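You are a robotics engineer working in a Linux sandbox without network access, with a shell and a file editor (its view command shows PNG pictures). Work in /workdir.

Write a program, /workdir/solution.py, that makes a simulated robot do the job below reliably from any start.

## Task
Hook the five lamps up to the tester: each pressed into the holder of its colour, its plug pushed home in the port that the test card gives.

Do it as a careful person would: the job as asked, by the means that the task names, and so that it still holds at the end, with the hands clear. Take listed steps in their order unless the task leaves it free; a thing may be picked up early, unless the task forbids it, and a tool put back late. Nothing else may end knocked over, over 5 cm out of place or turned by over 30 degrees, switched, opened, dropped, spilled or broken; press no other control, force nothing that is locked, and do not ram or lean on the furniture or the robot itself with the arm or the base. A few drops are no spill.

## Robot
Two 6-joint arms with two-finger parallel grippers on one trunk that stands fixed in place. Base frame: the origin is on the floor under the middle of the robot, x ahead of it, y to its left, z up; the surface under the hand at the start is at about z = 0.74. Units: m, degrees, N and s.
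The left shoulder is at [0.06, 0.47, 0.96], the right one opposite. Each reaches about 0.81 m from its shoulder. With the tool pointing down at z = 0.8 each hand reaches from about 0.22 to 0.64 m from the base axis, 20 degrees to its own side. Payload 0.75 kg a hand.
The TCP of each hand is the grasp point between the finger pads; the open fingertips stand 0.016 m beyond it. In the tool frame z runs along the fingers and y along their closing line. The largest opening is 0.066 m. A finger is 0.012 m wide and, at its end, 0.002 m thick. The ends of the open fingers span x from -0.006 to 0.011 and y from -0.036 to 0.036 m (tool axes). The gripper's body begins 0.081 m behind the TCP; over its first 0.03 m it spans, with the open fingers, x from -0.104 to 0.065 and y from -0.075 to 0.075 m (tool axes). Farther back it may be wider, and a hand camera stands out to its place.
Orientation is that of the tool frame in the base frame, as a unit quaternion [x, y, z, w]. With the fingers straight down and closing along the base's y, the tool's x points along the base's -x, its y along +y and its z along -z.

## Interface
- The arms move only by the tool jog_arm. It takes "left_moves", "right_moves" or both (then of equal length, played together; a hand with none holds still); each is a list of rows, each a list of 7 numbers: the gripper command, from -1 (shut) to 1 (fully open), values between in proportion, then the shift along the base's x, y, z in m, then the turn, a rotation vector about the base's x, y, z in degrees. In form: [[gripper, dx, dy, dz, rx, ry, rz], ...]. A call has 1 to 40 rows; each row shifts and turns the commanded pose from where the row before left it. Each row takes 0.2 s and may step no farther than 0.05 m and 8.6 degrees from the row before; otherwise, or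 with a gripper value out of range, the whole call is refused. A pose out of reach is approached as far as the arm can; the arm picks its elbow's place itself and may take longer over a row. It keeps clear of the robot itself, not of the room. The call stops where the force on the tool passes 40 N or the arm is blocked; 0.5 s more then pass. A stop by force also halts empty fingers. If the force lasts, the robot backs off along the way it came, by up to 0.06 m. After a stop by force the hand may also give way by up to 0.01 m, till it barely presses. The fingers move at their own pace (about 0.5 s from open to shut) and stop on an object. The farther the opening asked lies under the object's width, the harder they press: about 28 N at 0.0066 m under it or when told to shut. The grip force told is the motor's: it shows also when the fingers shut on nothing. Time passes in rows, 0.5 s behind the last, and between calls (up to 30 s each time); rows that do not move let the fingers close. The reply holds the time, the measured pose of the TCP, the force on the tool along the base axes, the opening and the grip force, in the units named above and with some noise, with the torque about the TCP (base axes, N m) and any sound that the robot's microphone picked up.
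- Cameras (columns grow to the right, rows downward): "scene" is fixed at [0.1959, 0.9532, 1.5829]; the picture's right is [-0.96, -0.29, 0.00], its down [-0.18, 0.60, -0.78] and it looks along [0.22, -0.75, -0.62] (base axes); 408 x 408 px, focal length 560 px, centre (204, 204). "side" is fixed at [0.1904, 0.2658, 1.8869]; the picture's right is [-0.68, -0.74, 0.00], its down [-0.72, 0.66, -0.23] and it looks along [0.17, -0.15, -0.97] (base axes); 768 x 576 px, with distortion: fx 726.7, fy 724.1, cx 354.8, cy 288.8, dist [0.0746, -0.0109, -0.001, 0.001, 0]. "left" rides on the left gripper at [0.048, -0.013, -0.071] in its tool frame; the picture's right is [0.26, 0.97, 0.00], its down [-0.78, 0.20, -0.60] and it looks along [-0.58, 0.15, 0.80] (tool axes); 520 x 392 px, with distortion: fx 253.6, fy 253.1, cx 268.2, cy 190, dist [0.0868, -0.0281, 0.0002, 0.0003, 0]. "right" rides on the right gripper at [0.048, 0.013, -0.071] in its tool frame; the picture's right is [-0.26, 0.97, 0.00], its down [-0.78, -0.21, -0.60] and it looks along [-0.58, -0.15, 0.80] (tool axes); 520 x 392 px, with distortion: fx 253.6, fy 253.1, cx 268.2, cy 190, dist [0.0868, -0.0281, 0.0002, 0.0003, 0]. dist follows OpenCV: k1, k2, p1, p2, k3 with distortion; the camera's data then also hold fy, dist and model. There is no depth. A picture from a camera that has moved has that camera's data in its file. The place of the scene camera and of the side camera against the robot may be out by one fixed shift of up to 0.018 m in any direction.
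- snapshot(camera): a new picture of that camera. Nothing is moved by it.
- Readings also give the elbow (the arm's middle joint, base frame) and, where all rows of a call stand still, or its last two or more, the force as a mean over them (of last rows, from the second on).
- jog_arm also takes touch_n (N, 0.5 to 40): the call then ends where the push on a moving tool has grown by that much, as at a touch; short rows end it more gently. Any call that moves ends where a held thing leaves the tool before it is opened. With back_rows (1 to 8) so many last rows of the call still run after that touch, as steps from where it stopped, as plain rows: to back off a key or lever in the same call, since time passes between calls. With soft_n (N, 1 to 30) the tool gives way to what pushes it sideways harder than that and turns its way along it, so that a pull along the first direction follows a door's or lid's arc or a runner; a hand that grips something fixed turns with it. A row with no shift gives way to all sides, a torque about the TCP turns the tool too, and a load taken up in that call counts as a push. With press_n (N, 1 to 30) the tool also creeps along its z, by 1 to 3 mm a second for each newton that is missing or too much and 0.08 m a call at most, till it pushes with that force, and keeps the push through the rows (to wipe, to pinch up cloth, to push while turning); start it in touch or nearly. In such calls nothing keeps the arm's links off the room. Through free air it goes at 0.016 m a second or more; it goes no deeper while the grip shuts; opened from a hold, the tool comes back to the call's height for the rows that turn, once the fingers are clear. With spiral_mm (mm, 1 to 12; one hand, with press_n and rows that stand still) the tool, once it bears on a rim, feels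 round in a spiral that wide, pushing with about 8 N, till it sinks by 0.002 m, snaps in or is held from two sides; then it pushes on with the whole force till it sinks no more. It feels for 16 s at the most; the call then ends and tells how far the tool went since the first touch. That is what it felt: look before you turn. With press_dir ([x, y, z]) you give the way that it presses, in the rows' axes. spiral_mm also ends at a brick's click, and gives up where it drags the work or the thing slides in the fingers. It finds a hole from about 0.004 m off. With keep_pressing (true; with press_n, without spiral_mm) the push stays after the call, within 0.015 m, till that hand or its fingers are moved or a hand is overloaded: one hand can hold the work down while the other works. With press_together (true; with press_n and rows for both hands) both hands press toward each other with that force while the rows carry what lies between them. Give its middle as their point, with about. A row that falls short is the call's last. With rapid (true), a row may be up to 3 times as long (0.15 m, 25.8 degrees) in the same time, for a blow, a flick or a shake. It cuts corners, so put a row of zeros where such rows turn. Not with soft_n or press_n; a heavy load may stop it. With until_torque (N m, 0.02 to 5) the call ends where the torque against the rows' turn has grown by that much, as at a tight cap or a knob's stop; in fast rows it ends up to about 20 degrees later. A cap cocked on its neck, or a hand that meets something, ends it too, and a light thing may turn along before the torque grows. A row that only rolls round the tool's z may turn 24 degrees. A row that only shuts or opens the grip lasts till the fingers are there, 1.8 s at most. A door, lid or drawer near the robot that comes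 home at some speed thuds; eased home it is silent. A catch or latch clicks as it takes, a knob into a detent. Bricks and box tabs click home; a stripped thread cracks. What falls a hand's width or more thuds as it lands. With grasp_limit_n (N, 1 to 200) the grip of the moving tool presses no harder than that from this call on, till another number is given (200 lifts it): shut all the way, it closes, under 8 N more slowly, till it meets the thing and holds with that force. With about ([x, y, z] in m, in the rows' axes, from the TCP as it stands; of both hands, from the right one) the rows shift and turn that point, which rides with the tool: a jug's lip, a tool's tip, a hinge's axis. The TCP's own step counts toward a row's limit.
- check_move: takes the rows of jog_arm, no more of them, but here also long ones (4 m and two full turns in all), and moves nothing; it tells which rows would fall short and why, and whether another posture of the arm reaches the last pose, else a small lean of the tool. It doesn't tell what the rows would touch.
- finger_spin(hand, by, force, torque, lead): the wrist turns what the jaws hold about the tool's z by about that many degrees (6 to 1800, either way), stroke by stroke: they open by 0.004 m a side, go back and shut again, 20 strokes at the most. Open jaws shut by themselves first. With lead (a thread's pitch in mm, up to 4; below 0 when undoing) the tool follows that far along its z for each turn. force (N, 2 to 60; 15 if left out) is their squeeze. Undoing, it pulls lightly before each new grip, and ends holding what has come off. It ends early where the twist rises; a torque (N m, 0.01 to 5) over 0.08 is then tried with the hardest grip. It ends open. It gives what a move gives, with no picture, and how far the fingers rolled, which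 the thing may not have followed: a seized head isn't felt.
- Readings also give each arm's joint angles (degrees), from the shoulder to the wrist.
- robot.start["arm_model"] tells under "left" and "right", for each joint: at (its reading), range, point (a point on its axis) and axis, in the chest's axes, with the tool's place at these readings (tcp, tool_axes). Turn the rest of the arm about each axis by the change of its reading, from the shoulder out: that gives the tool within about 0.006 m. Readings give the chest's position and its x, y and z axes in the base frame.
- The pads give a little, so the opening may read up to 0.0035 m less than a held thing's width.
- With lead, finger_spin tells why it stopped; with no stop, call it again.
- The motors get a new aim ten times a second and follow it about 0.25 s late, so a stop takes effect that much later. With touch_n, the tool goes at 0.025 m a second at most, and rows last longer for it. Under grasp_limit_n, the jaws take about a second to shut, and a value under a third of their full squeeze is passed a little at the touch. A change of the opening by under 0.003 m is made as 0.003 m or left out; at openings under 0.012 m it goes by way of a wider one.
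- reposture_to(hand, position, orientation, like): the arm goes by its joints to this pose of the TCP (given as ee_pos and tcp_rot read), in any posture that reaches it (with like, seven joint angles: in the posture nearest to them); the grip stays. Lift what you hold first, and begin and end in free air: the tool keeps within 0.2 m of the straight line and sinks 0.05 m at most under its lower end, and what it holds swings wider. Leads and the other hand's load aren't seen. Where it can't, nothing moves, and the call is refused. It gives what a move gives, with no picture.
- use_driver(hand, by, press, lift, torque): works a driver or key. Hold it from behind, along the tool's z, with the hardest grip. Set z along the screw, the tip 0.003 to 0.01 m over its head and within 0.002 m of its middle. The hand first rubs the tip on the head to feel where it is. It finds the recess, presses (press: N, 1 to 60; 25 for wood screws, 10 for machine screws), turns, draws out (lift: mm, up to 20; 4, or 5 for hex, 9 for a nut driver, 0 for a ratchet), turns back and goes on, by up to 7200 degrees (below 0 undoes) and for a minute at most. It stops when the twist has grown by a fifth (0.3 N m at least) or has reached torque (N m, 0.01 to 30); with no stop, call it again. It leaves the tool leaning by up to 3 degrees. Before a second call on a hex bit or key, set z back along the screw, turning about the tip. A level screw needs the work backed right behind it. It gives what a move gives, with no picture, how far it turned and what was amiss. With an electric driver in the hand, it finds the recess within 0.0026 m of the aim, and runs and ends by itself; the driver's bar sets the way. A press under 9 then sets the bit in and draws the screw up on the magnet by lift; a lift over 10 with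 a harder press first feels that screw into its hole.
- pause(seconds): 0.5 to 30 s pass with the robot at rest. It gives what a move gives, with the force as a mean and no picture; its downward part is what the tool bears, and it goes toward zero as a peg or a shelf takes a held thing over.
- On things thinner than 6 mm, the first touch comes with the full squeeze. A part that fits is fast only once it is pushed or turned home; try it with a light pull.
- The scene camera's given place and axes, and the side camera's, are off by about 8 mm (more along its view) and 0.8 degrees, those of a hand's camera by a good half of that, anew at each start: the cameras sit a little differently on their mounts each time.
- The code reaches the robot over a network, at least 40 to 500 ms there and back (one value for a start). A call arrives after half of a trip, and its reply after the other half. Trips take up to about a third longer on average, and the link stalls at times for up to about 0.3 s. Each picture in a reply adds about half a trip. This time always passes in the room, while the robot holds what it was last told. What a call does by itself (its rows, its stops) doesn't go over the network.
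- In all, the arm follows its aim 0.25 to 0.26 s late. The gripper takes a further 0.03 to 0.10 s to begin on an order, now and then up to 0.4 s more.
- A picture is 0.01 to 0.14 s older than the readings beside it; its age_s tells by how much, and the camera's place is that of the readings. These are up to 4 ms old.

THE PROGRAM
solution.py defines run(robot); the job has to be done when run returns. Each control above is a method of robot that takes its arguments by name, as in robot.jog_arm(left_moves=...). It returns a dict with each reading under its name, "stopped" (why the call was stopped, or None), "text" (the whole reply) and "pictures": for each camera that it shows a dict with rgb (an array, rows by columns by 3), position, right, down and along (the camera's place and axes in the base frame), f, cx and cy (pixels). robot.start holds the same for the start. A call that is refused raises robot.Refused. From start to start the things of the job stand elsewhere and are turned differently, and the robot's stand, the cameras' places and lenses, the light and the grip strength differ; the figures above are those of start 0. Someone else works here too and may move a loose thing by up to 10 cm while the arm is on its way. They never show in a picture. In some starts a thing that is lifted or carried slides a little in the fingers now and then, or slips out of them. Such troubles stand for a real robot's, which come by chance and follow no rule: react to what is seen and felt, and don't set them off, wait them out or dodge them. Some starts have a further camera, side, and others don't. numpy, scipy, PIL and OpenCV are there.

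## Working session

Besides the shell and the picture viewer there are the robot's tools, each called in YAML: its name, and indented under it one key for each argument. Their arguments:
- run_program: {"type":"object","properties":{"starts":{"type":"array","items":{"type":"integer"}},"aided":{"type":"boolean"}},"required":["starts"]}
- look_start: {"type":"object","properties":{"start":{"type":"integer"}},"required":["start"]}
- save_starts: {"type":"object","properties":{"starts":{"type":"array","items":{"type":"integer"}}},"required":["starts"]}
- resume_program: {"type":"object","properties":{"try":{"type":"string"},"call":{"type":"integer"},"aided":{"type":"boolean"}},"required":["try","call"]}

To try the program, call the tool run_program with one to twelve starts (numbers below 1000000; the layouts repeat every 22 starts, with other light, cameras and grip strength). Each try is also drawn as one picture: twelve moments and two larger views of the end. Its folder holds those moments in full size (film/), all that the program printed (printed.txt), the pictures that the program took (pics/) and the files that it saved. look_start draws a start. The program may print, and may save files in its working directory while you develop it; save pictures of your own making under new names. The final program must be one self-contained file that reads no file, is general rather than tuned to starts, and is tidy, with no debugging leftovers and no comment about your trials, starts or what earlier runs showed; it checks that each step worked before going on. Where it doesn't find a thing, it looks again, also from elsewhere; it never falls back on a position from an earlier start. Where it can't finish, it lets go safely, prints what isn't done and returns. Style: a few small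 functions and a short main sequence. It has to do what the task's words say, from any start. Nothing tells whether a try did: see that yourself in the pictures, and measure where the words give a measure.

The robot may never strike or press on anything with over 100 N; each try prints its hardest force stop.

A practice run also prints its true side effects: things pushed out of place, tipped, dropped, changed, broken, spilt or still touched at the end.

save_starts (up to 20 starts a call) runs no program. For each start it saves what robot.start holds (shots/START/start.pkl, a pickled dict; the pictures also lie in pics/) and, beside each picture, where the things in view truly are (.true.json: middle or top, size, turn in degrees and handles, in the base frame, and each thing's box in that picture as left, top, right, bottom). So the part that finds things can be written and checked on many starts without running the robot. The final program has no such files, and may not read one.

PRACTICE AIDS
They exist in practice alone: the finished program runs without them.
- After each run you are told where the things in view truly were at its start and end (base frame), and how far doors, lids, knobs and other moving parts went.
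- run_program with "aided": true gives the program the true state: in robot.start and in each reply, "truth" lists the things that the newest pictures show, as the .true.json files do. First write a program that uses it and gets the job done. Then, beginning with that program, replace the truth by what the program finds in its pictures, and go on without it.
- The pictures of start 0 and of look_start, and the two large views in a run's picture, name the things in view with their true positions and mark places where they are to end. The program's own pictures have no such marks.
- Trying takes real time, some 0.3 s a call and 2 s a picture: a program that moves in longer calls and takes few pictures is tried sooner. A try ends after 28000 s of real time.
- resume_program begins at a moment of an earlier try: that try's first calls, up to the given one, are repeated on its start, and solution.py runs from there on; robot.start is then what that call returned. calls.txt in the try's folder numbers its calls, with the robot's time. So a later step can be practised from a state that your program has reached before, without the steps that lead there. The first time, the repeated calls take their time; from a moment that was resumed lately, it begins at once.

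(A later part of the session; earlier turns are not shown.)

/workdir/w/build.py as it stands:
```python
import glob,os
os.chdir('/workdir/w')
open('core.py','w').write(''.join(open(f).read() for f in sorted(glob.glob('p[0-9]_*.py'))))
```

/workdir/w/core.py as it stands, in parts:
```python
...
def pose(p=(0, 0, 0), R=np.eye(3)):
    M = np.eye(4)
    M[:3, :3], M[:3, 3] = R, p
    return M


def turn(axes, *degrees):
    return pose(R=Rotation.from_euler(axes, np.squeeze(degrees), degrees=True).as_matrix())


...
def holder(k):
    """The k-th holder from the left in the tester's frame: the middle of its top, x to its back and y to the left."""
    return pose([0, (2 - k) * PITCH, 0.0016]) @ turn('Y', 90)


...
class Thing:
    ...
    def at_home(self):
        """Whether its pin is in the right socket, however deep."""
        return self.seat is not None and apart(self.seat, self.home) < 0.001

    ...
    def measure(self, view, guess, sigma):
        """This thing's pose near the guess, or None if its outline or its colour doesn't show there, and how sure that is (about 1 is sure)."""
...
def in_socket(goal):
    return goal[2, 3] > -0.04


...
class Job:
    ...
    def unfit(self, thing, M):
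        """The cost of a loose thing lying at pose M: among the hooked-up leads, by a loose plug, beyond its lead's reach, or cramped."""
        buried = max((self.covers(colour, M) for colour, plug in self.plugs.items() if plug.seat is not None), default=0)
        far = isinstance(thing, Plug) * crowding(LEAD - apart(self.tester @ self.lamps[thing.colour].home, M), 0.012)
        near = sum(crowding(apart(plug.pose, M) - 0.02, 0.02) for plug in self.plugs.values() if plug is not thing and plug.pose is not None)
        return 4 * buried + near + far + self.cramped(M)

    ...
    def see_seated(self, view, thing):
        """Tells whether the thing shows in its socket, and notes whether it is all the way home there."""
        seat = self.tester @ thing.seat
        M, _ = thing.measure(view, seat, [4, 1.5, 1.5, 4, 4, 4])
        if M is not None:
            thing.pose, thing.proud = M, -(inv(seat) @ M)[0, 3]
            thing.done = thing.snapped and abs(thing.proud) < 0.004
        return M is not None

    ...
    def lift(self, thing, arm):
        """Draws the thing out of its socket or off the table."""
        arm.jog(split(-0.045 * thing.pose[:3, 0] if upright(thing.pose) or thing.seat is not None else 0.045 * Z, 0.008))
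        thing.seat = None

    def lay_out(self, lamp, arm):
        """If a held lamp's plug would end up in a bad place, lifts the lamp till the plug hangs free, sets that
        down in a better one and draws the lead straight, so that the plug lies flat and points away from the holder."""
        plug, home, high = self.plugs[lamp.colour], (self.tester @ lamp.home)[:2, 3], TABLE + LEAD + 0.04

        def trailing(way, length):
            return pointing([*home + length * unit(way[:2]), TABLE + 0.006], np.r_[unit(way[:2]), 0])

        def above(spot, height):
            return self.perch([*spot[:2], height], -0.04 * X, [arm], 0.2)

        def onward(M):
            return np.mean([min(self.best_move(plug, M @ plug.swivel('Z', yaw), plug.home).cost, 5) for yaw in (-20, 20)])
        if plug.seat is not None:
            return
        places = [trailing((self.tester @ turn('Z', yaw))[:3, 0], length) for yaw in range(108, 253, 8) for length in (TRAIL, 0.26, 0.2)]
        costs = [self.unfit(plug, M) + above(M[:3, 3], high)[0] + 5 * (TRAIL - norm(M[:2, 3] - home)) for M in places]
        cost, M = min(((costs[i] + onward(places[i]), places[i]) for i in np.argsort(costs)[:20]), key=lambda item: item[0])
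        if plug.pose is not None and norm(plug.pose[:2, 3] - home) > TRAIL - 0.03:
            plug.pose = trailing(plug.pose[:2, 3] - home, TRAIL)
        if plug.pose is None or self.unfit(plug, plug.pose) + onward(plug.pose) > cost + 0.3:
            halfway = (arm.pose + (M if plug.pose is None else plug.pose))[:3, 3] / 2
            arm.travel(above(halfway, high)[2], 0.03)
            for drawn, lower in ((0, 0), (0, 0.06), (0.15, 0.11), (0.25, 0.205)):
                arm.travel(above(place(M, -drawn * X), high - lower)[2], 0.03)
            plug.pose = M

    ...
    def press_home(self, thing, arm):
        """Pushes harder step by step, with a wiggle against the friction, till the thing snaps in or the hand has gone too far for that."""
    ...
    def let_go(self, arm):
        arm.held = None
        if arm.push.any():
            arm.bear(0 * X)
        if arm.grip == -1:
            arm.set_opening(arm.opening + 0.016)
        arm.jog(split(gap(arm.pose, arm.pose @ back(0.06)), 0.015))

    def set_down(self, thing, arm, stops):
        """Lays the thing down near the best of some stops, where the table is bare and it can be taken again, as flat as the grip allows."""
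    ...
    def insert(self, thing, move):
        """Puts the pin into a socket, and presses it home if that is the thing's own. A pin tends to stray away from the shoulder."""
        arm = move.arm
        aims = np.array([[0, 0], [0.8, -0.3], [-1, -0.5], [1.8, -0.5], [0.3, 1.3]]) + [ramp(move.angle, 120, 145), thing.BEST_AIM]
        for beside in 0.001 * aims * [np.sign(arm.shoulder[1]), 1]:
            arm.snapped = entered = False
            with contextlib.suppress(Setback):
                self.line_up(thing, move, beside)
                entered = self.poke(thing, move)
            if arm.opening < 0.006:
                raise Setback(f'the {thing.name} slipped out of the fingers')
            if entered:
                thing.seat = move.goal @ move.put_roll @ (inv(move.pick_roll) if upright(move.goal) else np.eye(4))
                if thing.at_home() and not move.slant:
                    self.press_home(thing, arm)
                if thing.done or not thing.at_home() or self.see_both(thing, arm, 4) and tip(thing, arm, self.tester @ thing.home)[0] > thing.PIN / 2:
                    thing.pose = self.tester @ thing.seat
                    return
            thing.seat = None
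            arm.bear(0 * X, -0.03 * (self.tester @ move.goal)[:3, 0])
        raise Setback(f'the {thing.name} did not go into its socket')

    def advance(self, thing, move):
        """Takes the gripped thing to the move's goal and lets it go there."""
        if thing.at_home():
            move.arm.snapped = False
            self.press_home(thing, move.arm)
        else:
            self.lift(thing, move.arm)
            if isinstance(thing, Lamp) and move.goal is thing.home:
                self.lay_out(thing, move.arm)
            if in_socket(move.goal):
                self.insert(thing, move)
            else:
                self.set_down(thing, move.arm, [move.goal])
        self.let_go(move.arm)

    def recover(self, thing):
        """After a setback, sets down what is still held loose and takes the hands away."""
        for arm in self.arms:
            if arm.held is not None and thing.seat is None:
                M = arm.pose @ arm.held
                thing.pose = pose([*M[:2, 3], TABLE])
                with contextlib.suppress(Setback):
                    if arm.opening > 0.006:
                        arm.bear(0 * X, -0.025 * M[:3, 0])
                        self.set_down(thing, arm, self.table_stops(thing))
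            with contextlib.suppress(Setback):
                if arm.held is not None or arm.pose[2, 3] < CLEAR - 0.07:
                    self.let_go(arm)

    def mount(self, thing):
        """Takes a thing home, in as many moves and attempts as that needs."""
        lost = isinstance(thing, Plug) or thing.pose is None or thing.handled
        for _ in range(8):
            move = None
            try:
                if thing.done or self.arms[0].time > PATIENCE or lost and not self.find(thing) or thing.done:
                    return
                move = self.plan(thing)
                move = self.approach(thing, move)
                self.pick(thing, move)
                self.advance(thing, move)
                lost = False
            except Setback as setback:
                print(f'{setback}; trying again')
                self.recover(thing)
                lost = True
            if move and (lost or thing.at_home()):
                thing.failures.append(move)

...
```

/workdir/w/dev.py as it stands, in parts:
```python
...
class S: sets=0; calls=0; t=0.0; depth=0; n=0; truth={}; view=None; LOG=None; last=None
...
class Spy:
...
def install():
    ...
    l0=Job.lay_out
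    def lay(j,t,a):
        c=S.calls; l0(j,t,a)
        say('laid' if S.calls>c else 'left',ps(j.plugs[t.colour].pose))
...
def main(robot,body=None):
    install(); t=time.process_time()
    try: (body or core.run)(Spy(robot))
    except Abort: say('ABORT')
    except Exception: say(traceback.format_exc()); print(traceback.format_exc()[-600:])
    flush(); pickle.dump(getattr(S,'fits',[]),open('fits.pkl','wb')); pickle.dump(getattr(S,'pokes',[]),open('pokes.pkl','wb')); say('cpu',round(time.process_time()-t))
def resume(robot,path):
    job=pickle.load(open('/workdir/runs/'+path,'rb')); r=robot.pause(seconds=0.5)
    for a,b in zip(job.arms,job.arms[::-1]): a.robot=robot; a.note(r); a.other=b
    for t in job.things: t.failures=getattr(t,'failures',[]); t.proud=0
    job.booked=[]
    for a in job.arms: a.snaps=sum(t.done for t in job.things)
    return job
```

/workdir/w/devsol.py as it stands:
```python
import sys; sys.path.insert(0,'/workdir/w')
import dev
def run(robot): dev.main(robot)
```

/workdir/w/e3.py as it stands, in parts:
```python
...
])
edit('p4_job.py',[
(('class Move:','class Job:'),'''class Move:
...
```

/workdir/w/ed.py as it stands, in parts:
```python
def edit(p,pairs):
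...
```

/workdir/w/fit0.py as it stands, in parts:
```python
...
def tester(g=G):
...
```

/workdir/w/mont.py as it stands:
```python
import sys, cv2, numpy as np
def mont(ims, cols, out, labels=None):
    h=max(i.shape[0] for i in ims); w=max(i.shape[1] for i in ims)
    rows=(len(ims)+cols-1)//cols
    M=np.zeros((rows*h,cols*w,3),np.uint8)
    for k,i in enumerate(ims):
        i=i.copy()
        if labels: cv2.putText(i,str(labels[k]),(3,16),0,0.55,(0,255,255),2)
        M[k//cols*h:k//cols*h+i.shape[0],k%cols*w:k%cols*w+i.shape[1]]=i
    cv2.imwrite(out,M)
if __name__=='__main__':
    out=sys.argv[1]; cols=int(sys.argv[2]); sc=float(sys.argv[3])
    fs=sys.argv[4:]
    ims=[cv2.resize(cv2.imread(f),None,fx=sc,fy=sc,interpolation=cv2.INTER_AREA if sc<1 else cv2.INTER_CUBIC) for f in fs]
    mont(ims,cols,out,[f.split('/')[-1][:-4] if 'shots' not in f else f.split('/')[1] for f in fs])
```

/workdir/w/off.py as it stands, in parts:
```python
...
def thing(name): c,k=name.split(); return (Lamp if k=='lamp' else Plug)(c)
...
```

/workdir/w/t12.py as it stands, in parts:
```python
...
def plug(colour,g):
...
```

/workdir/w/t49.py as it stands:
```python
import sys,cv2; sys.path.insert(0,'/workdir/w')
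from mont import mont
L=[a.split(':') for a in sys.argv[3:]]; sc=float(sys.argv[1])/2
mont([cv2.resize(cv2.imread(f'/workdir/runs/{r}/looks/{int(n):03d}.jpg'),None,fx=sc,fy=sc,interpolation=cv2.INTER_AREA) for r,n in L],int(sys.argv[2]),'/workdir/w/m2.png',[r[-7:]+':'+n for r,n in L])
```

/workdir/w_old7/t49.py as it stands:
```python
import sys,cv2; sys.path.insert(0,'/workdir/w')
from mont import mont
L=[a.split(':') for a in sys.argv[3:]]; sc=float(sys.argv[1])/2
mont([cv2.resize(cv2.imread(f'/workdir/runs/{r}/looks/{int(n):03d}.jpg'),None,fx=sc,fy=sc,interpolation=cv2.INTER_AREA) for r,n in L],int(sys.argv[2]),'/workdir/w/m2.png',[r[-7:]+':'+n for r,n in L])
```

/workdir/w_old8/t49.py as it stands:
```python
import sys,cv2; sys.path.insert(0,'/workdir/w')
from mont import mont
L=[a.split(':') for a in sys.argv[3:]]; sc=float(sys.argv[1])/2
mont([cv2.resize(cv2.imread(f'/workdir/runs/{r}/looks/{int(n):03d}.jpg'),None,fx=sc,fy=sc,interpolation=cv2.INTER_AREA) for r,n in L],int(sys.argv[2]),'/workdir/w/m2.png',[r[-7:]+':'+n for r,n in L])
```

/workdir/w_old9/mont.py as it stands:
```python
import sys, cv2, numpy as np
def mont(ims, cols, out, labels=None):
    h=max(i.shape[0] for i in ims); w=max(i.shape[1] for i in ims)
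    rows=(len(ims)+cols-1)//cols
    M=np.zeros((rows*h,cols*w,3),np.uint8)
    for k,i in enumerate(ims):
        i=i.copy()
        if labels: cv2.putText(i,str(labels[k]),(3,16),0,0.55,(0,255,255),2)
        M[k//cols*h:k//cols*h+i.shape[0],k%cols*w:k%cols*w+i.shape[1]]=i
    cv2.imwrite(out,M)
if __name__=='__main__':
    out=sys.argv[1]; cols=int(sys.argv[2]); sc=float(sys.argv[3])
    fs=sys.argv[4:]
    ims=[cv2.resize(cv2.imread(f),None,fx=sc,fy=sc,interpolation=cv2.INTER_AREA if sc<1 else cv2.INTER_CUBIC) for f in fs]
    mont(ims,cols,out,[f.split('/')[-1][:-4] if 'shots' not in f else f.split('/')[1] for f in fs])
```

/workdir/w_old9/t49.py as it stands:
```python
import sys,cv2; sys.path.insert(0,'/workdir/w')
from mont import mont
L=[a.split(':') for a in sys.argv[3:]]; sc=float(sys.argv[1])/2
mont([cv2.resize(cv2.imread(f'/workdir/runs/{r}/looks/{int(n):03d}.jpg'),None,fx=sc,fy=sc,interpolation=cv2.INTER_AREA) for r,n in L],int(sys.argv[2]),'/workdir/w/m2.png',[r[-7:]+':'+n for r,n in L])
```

View /workdir/w/m2.png

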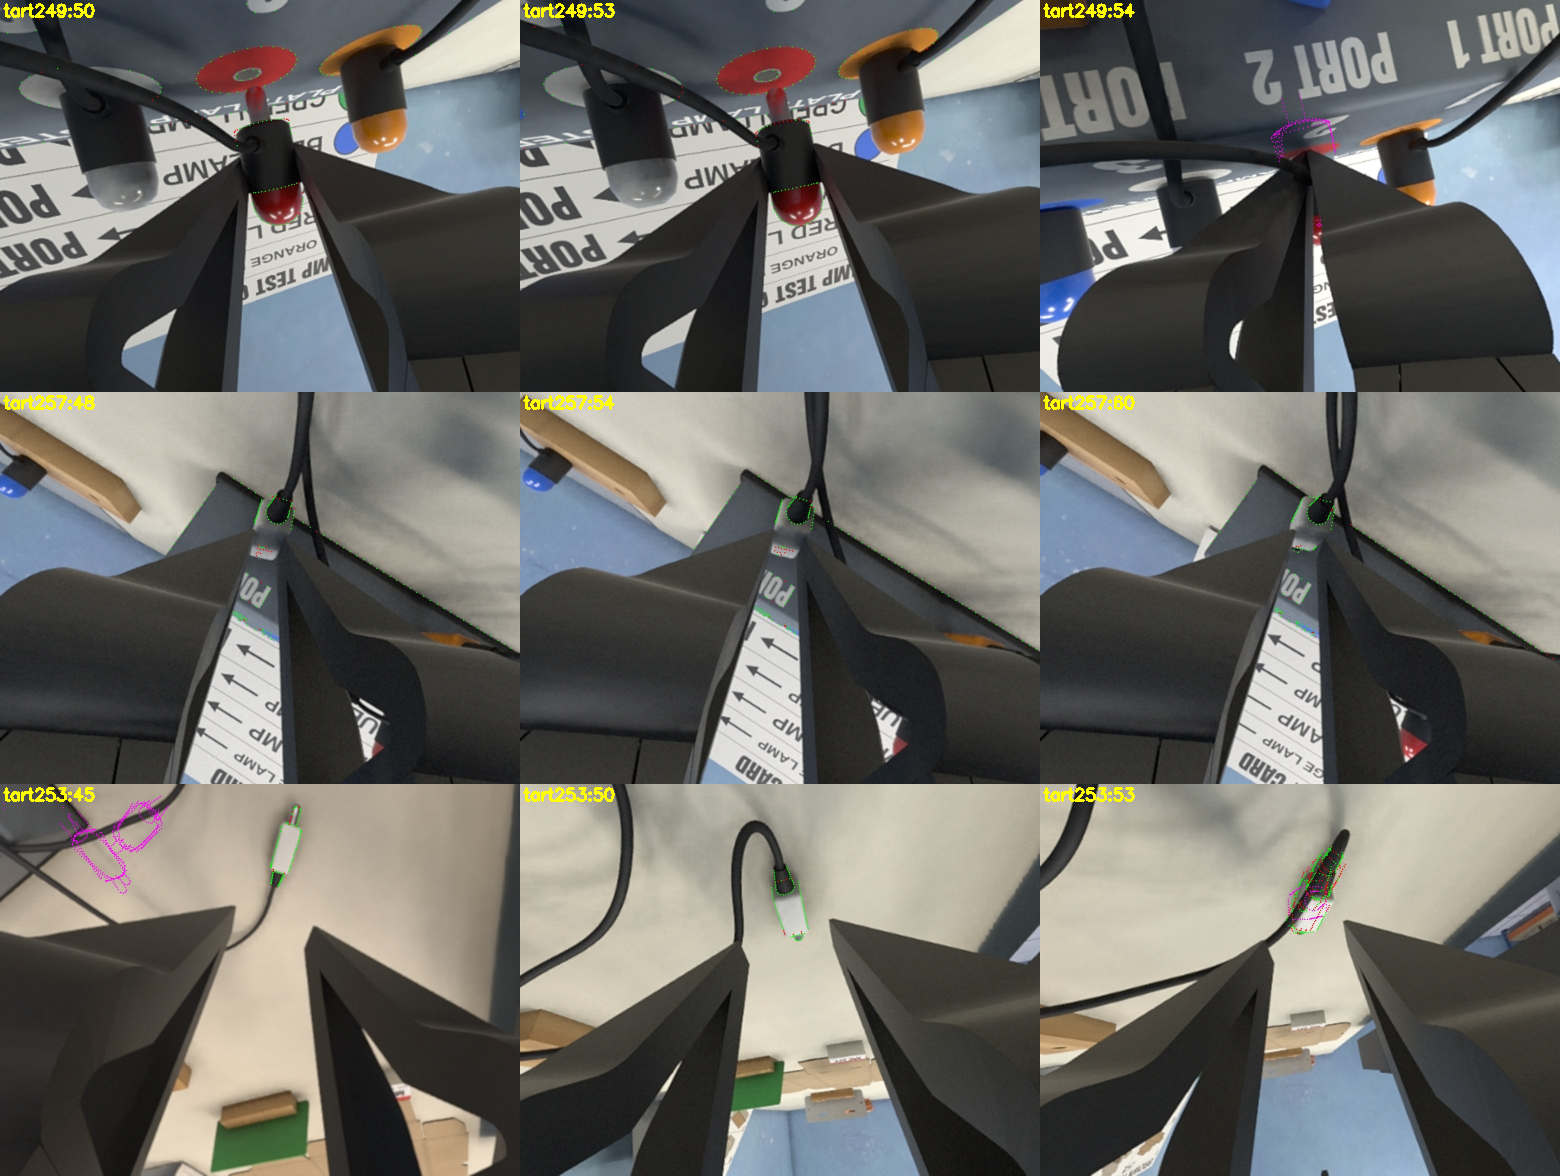

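```bash
cd /workdir/w && python3 - <<'E'
from ed import edit
edit('p4_job.py',[
("""        M, _ = thing.measure(view, seat, [4, 1.5, 1.5, 4, 4, 4])
        if M is not None:
""","""        M, merit = thing.measure(view, seat, [4, 1.5, 1.5, 4, 4, 4])
        if merit > 0.65:
"""),
("""abs(thing.proud) < 0.004
        return M is not None""","""abs(thing.proud) < 0.004
        return merit > 0.65"""),
("def lay_out(self, lamp, arm):","def lay_out(self, lamp, arm, anyway):"),
("        if plug.pose is None or self.unfit(plug, plug.pose)","        if anyway or plug.pose is None or self.unfit(plug, plug.pose)"),
('''"""Puts the pin into a socket, and presses it home if that is the thing's own. A pin tends to stray away from the shoulder."""''',
'''"""Puts the pin into a socket, and presses it home if that is the thing's own and the grip is good for that.
        A pin tends to stray away from the shoulder, so after a miss it is aimed a little beside the socket."""'''),
("if thing.at_home() and not move.slant:","if thing.at_home() and (arm.snapped or move.angle < 140 and not move.slant):"),
(('        """Takes the gripped thing to the move\'s goal and lets it go there."""','    def recover'),
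'''        """Takes the gripped thing to the move's goal. What stays well out of its socket under a second push may rest on a lead, and is put in anew."""
        arm, again = move.arm, thing.at_home()
        if again:
            arm.snapped = False
            self.press_home(thing, arm)
            if thing.done or thing.proud < 0.003:
                return
        self.lift(thing, arm)
        if isinstance(thing, Lamp) and move.goal is thing.home:
            self.lay_out(thing, arm, again)
        if in_socket(move.goal):
            self.insert(thing, move)
        else:
            self.set_down(thing, arm, [move.goal])

'''),
("""                self.advance(thing, move)
""","""                self.advance(thing, move)
                self.let_go(move.arm)
"""),
])
s=open('dev.py').read().replace("def lay(j,t,a):\n        c=S.calls; l0(j,t,a)","def lay(j,t,a,*x):\n        c=S.calls; l0(j,t,a,*x)"); open('dev.py','w').write(s)
E
cat ed.py; grep -n -A26 "def advance" p4_job.py; cd ..; python3 w/build.py; python3 w/lint.py; ls runs/052_start243/state*; cat > solution.py <<'E'
import sys; sys.path.insert(0,'/workdir/w')
import dev
from core import *
def body(robot):
    job=dev.resume(robot,'052_start243/state_263.pkl')
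    t=job.lamps['white']; t.seat=holder(2)@turn('X',30); t.pose=job.tester@t.seat; t.handled=True
    job.plugs['white'].pose=pose([.312,.107,.746])@turn('Z',133)
    job.mount(t)
    if t.done: job.mount(job.plugs['white'])
def run(robot): dev.main(robot,body)
E
```

```text
def edit(p,pairs):
    p='/workdir/w/'+p; s=open(p).read()
    for a,b in pairs:
        if isinstance(a,tuple):
            i=s.index(a[0]); j=s.index(a[1],i); s=s[:i]+b+s[j:]
        else:
            assert s.count(a)==1,(s.count(a),a); s=s.replace(a,b)
    open(p,'w').write(s)
590:    def advance(self, thing, move):
591-        """Takes the gripped thing to the move's goal. What stays well out of its socket under a second push may rest on a lead, and is put in anew."""
592-        arm, again = move.arm, thing.at_home()
593-        if again:
594-            arm.snapped = False
595-            self.press_home(thing, arm)
596-            if thing.done or thing.proud < 0.003:
597-                return
598-        self.lift(thing, arm)
599-        if isinstance(thing, Lamp) and move.goal is thing.home:
600-            self.lay_out(thing, arm, again)
601-        if in_socket(move.goal):
602-            self.insert(thing, move)
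603-        else:
604-            self.set_down(thing, arm, [move.goal])
605-
606-    def recover(self, thing):
607-        """After a setback, sets down what is still held loose and takes the hands away."""
608-        for arm in self.arms:
609-            if arm.held is not None and thing.seat is None:
610-                M = arm.pose @ arm.held
611-                thing.pose = pose([*M[:2, 3], TABLE])
612-                with contextlib.suppress(Setback):
613-                    if arm.opening > 0.006:
614-                        arm.bear(0 * X, -0.025 * M[:3, 0])
615-                        self.set_down(thing, arm, self.table_stops(thing))
616-            with contextlib.suppress(Setback):
finger_model unused {'eye'}
read_digits unused {'middle'}
unknown attrs set()
never used set()
1435 lines, longest 190
runs/052_start243/state_156.pkl
runs/052_start243/state_194.pkl
runs/052_start243/state_225.pkl
runs/052_start243/state_263.pkl
runs/052_start243/state_28.pkl
runs/052_start243/state_460.pkl
runs/052_start243/state_491.pkl
runs/052_start243/state_534.pkl
runs/052_start243/state_58.pkl
runs/052_start243/state_804.pkl
runs/052_start243/state_821.pkl
runs/052_start243/state_99.pkl
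```

resume_program:
  try: "052_start243"
  call: 318
  aided: true

```text
start 243: the program ran to its end; ended at 974 s after 142 calls; force stops 0; side effects: none; picture: runs/053_start243/film.png
truly, at the start (base frame, m): orange lamp lead middle [0.413, 0.131, 0.747]; orange plate lamp middle [0.553, 0.13, 0.774], turned -112.0 degrees; orange lamp plug middle [0.321, 0.006, 0.746], turned -113.0 degrees; red lamp lead middle [0.402, -0.268, 0.747]; red plate lamp middle [0.553, -0.299, 0.774], turned -93.0 degrees; red lamp plug middle [0.335, -0.144, 0.746], turned -99.0 degrees; white lamp lead middle [0.437, 0.286, 0.747]; white plate lamp middle [0.594, 0.232, 0.774], turned -112.0 degrees; white lamp plug middle [0.3, 0.252, 0.746], turned 41.0 degrees; blue lamp lead middle [0.385, -0.339, 0.747]; blue plate lamp middle [0.551, -0.354, 0.774], turned -93.0 degrees; blue lamp plug middle [0.275, -0.251, 0.746], turned 120.0 degrees; green lamp lead middle [0.422, 0.215, 0.747]; green plate lamp middle [0.573, 0.181, 0.774], turned -112.0 degrees; green lamp plug middle [0.31, 0.129, 0.746], turned -104.0 degrees; lamp tester middle [0.496, -0.068, 0.768], turned -86.0 degrees
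truly, at the end (base frame, m): orange lamp lead middle [0.394, 0.023, 0.765]; orange plate lamp middle [0.49, 0.028, 0.807], turned -132.0 degrees; orange lamp plug middle [0.427, -0.072, 0.766], turned -86.0 degrees; red lamp lead middle [0.377, -0.028, 0.764]; red plate lamp middle [0.493, -0.02, 0.807], turned -65.0 degrees; red lamp plug middle [0.421, 0.023, 0.766], turned -94.0 degrees; white lamp lead middle [0.42, -0.119, 0.781]; white plate lamp middle [0.496, -0.068, 0.807], turned -116.0 degrees; white lamp plug middle [0.433, -0.168, 0.766], turned 99.0 degrees; blue lamp lead middle [0.385, -0.337, 0.747]; blue plate lamp middle [0.55, -0.356, 0.774], turned -91.0 degrees; blue lamp plug middle [0.275, -0.251, 0.746], turned 148.0 degrees; green lamp lead middle [0.399, -0.111, 0.774]; green plate lamp middle [0.502, -0.164, 0.807], turned -126.0 degrees; green lamp plug middle [0.431, -0.12, 0.766], turned -88.0 degrees; lamp tester middle [0.496, -0.068, 0.768], turned -86.0 degrees
truly, parts that move: brown kit mailer right inner wall turns from 90 (shut) to 0 (open) degrees: 0 at the start, 0 to 0 on the way, 0 at the end
```

```bash
cd /workdir && grep -v -E "fit |land" runs/053_start243/log.txt | cut -c1-200
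```

```text
   1   683 mount =========== white lamp
   1   683  find white lamp
   4   693   #1 look right [416. -91. 929.] [ 50.  31.  70. -10.  73.  53.]
   4   693   see_seated -> white lamp [-4.1 -0.4 -0.9 0.0 1.6 -0.4]  true [0.496, -0.068, 0.81] tilt 2 rel [ 0.  0. 42.]
   4   693  find -> (489,-71,799 h157 e-86) true [0.496, -0.068, 0.81] tilt 2 rel [ 0.  0. 42.]
   4   693  plan -> right cost 0.78 angle 115 skew 0 rolls -30,-20 goal (0,0,2 h0 e-90)
   6   695   #2 look right [459. -71. 913.] [ 50.  34.  71. -16.  60.  54.]
   6   695   see_seated -> white lamp [-4.5 -0.3 -0.9 -0.0 0.8 -0.2]  true [0.496, -0.068, 0.81] tilt 2 rel [ 0.  0. 42.]
   6   695  approach -> right cost 0.77 angle 115 skew 0 rolls -30,-20 goal (0,0,2 h0 e-90)
   9   700   #3 look right [480. -74. 858.] [ 48.  40.  71. -17.  54.  54.]
  14   710  pick -> opening 0.0197 off [-0.8 0.0 0.3 -0.0 -0.0 -0.0]
  26   738   push FAIL 24.3N 7.9 8.3 8.6 8.8 9.0 9.1 9.6 9.6 10.4 13.2 14.9 15.2 (15.2 -1.7 0.6) F [16 12 13 17 20 23 26 27 26 32 34]
  32   755   laid (419,-323,746 h-106 e0)
  34   757     #4 look right [436. -94. 903.] [ 48.  26.  88. -11.  46.  33.]
  34   757     see_held -> [-6.0 0.3 3.7 0.0 -4.3 0.2]
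  36   759     #5 look right [486. -75. 878.] [45. 38. 70. -6. 54. 26.]
  36   759     see_held -> [-5.8 0.3 3.9 0.0 -4.4 0.2]
  39   763     #6 look right [492. -75. 839.] [44. 41. 72. -7. 47. 26.]
  39   763     see_held -> [-5.7 0.3 3.8 0.0 -4.2 0.3]
  43   770    poke in (-0.9 -0.6 -1.3) (10.0 -1.4 -1.1) q42,73 slip -6,-4
  55   798    push FAIL 25.1N 10.0 10.3 10.4 10.5 10.6 10.9 10.9 11.0 11.6 12.6 13.9 14.7 (14.7 -1.1 -1.2) F [11 15 17 19 24 24 26 29 33 35 32]
  56   798    #7 look right [491. -78. 820.] [44. 43. 74. -7. 45. 26.]
  56   798    see_held -> [-8.8 0.2 5.6 0.0 -5.7 -0.4]
  58   801  plan -> right cost 1.20 angle 125 skew 0 rolls -10,0 goal (0,0,2 h0 e-90)
  60   804   #8 look right [445. -78. 907.] [ 55.  29.  84. -35.  50.  72.]
  60   804   see_seated -> white lamp [-5.0 0.6 -1.0 0.0 0.9 -3.1]  true [0.497, -0.067, 0.811] tilt 4 rel [ 1.  1. 43.]
  60   804  approach -> right cost 1.21 angle 125 skew 0 rolls -10,0 goal (0,0,2 h0 e-90)
  63   809   #9 look right [473. -75. 852.] [ 52.  39.  78. -33.  48.  69.]
  65   813  pick -> opening 0.0194 off [0.3 0.0 -1.0 0.0 0.0 0.0]
  77   841   push FAIL 25.2N 7.6 7.9 7.9 8.9 9.4 9.5 9.9 11.0 14.8 15.7 16.8 17.4 (17.4 0.1 -1.6) F [ 7  9 15 17 19 21 23 24 28 30 31]
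  83   857   laid (419,-327,746 h-106 e0)
  85   859     #10 look right [416. -78. 892.] [ 57.  28.  90. -37.  48.  77.]
  85   859     see_held -> [-8.6 0.2 2.8 -0.0 -2.2 -0.2]
  87   861     #11 look right [483. -81. 867.] [ 50.  37.  78. -31.  48.  67.]
  87   861     see_held -> [-8.3 0.3 3.4 -0.0 -2.3 0.1]
  91   867     #12 look right [488. -78. 831.] [ 50.  41.  78. -34.  44.  70.]
  91   867     see_held -> [-8.4 0.4 3.3 -0.0 -2.5 0.3]
  95   874    poke in (-0.7 -0.2 -1.0) (8.6 -0.3 -1.6) q41,78 slip -8,-3
 100   884       > heard: snap
 101   886    push SNAP 16.0N 8.6 8.7 8.8 9.5 12.0 13.5 (13.5 0.1 -0.5) F [ 7 13 19 20 22]
 103   889 mount =========== white plug
 103   889  find white plug
 105   892   #13 look right [ 350. -319.  943.] [ 30.  -7. 122.  -5.  56.  33.]
 107   895   #14 look right [ 299. -304.  931.] [ 39. -12. 129.  -8.  55.  43.]
 107   895  find -> (438,-264,745 h-142 e-2) true [0.453, -0.254, 0.752] tilt 63
 107   895  plan -> right cost 1.70 angle 20 skew 26 rolls 0,-10 goal (-56,-96,-29 h0 e0)
 109   904   #15 look right [ 462. -225.  851.] [ 36.  42.  69. -10.  86. 153.]
 109   904  approach -> right cost 0.96 angle 25 skew 13 rolls -10,-10 goal (-56,-96,-29 h0 e0)
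 111   912   #16 look right [ 449. -264.  798.] [ 27.  32.  96.   4.  54. 141.]
 113   915  pick -> opening 0.011 off [-0.1 -0.0 0.1 -0.0 0.0 -0.0]
 116   923     #17 look right [ 442. -150.  919.] [ 48.  25.  85. -22.  62.  53.]
 116   923     see_held -> [-0.0 0.2 0.8 -0.0 0.1 0.1]
 118   925     #18 look right [ 400. -168.  816.] [ 51.  28. 104. -33.  44.  70.]
 118   925     see_held -> [0.1 0.0 0.8 -0.0 0.0 -0.2]
 121   929     #19 look right [ 409. -175.  781.] [ 50.  33. 104. -38.  40.  76.]
 121   929     see_held -> [0.5 0.1 0.6 0.0 -0.3 0.1]
 126   938    poke in (-3.0 0.2 0.6) (4.9 1.0 0.1) q33,103 slip 0,-0
 126   938    hold_down left y -96
 128   943     #20 look left [394.  -3. 926.] [ 60.  31.  76. -20.  49.  41.]
 131   952     brace -7.0 F [-3.6  2.2 14.5] at [-44.  26.   6.] [ 46.  50.  78.  91.  23. -74.]
 132   953     brace -13.0 F [-2.5 -0.2 19.4] at [-44.  26.   5.] [ 46.  50.  78.  91.  23. -74.]
 133   954     brace -19.0 F [ 1.6 -4.6 25.5] at [-45.  26.   5.] [ 46.  50.  79.  91.  24. -74.]
 134   956     brace -23.026045208897944 F [ 1.6 -4.1 30.1] at [-45.  26.   5.] [ 46.  50.  78.  90.  24. -74.]
 137   960       > heard: snap
 139   966    brace 0.0 F [ 1.7 -3.1 -5.5] at [-45.  39.  24.] [ 46.  48.  79.  84.  23. -66.]
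 140   972    push SNAP 11.3N 4.9 5.6 6.7 10.6 (10.6 1.5 -0.1) F [21 20 21]
 142   974 cpu 28
```

```bash
cd /workdir/w && python3 t49.py 1 3 053_start243:{3,4,5,6,8,10,11,12,14}
```

```text
(no output)
```

View /workdir/w/m2.png

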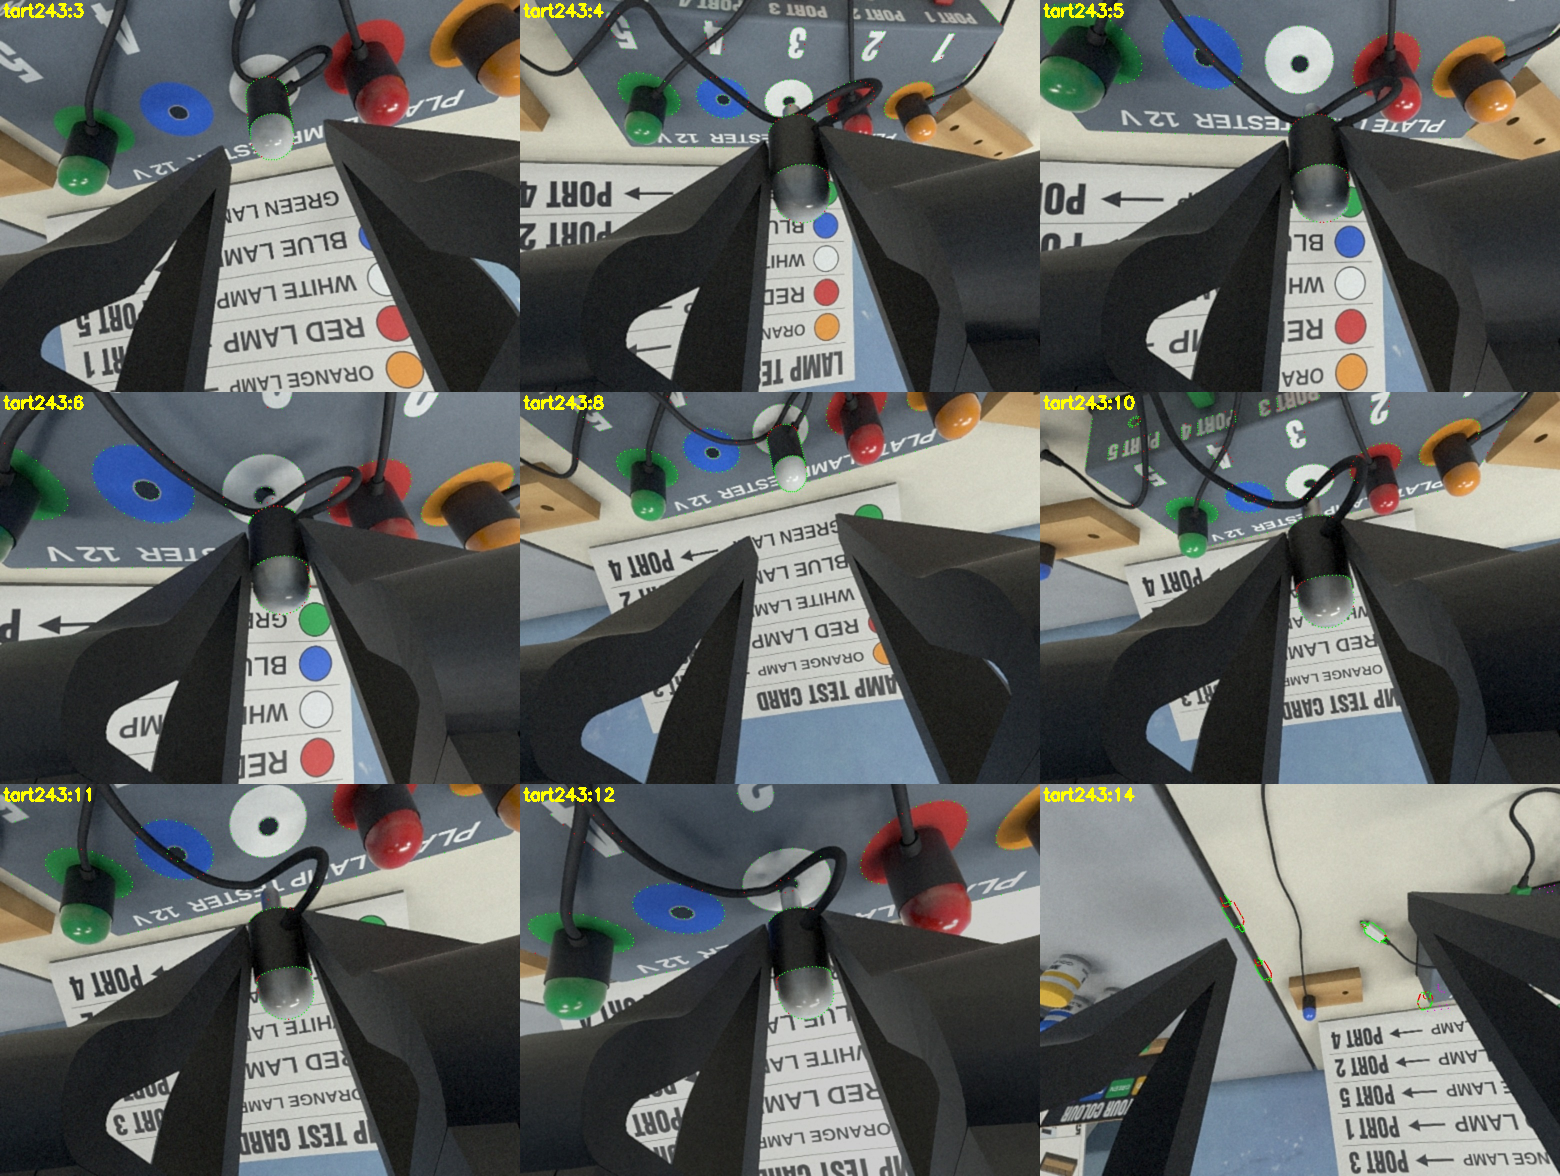

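```bash
cd /workdir && awk '/mount =========== green lamp/,/#62 look/' runs/052_start254/log.txt | cut -c1-200; grep "survey ->" runs/052_start254/log.txt | cut -c1-400; cd w;  python3 t49.py 1 3 052_start254:{59,60,61}
```

```text
 283   738 mount =========== green lamp
 283   738  plan -> left cost 6.57 angle 150 skew 0 rolls 10,40 goal (0,96,2 h0 e-90)
 286   755   #59 look left [509. 130. 820.] [  48.   38.  105. -118.   35.  147.]
 286   755     fit tester 0.44 (571,-161,795 h13 e1) FAIL
 286   755     fit tester 0.26 (618,-132,788 h22 e-3) FAIL
 286   755     fit green lamp 0.42 (672,70,750 h-12 e0) FAIL
 286   755     fit green lamp 0.39 (689,62,750 h0 e0) FAIL
 286   755     fit green lamp 0.52 (610,120,769 h172 e15) d[0.6 -0.2 18.1 -1.3 -14.5 -8.2] 
 286   755     fit green lamp 0.24 (526,129,762 h-90 e-85) FAIL
 286   755   !! SETBACK the green lamp is not where it was
 286   755  PRINT the green lamp is not where it was; trying again
 286   755  recover 
 287   764  find green lamp
 289   770   #60 look left [495. 103. 921.] [ 45.  36.  66. -16.  64.  51.]
 289   770     fit tester 0.09 (571,-161,795 h13 e1) FAIL
 289   770     fit tester 0.14 (603,-151,811 h13 e10) FAIL
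 289   770     fit green lamp 0.59 (588,106,763 h-167 e-5) d[-2.8 0.4 12.2 -0.0 5.3 0.6] 
 289   770     fit green lamp 0.30 (568,330,750 h-156 e0) FAIL
 289   770     fit green lamp 0.90 (593,107,760 h-94 e-84) d[2.1 1.7 1.3 -0.0 0.4 -0.7] 
 289   770     fit green lamp 0.35 (562,297,762 h-90 e-85) FAIL
 289   770  find -> (593,107,760 h-94 e-84) true [0.593, 0.116, 0.774] tilt 0
 289   770  plan -> left cost 7.03 angle 140 skew 0 rolls 50,50 goal (0,96,2 h0 e-90)
 291   787   #61 look left [552. 175. 844.] [  22.   34.  101.  102.   26. -117.]
 291   787     fit tester 0.25 (571,-161,795 h13 e1) FAIL
 291   787     fit tester 0.47 (514,-163,766 h5 e-3) FAIL
 291   787     fit green lamp 0.42 (714,74,750 h-24 e0) FAIL
 291   787     fit green lamp 0.41 (734,70,750 h-12 e0) FAIL
 291   787     fit green lamp 0.41 (633,99,750 h144 e0) FAIL
 291   787     fit green lamp 0.88 (593,136,760 h-165 e-84) d[3.1 -4.5 5.5 0.0 5.4 4.4] 
 291   787     fit orange lamp 0.39 (626,23,750 h120 e0) FAIL
 291   787     fit orange lamp 0.17 (637,-52,750 h-108 e0) FAIL
 291   787     fit orange lamp 0.93 (586,81,763 h-155 e-85) d[-0.3 -5.9 1.8 0.0 5.7 -0.4] 
 291   787   plan -> left cost 6.71 angle 140 skew 0 rolls 0,50 goal (0,96,2 h0 e-90)
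 293   804   #62 look left [528. 138. 851.] [ 45.  35.  91. -59.  34.  90.]
  33   108 survey -> ol(564,72,758 h-49 e-86) rl(654,-377,760 h-126 e-88) wl(609,159,763 h-70 e-84) bl(635,-428,760 h-81 e-88) gl(598,106,761 h-90 e-85) op(367,-98,737 h-105 e5) rp(479,-167,744 h76 e1) wp(287,117,746 h-99 e-2) bp(396,-262,737 h77 e3) gp(330,6,737 h-97 e4)
```

View /workdir/w/m2.png

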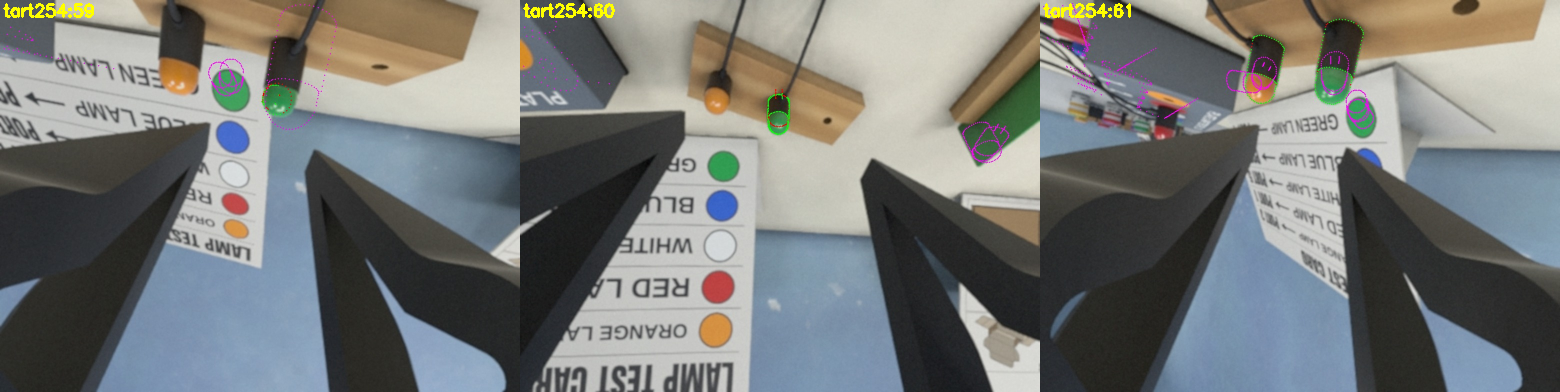

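```bash
cd /workdir && cp w/devsol.py solution.py
```

```text
(no output)
```

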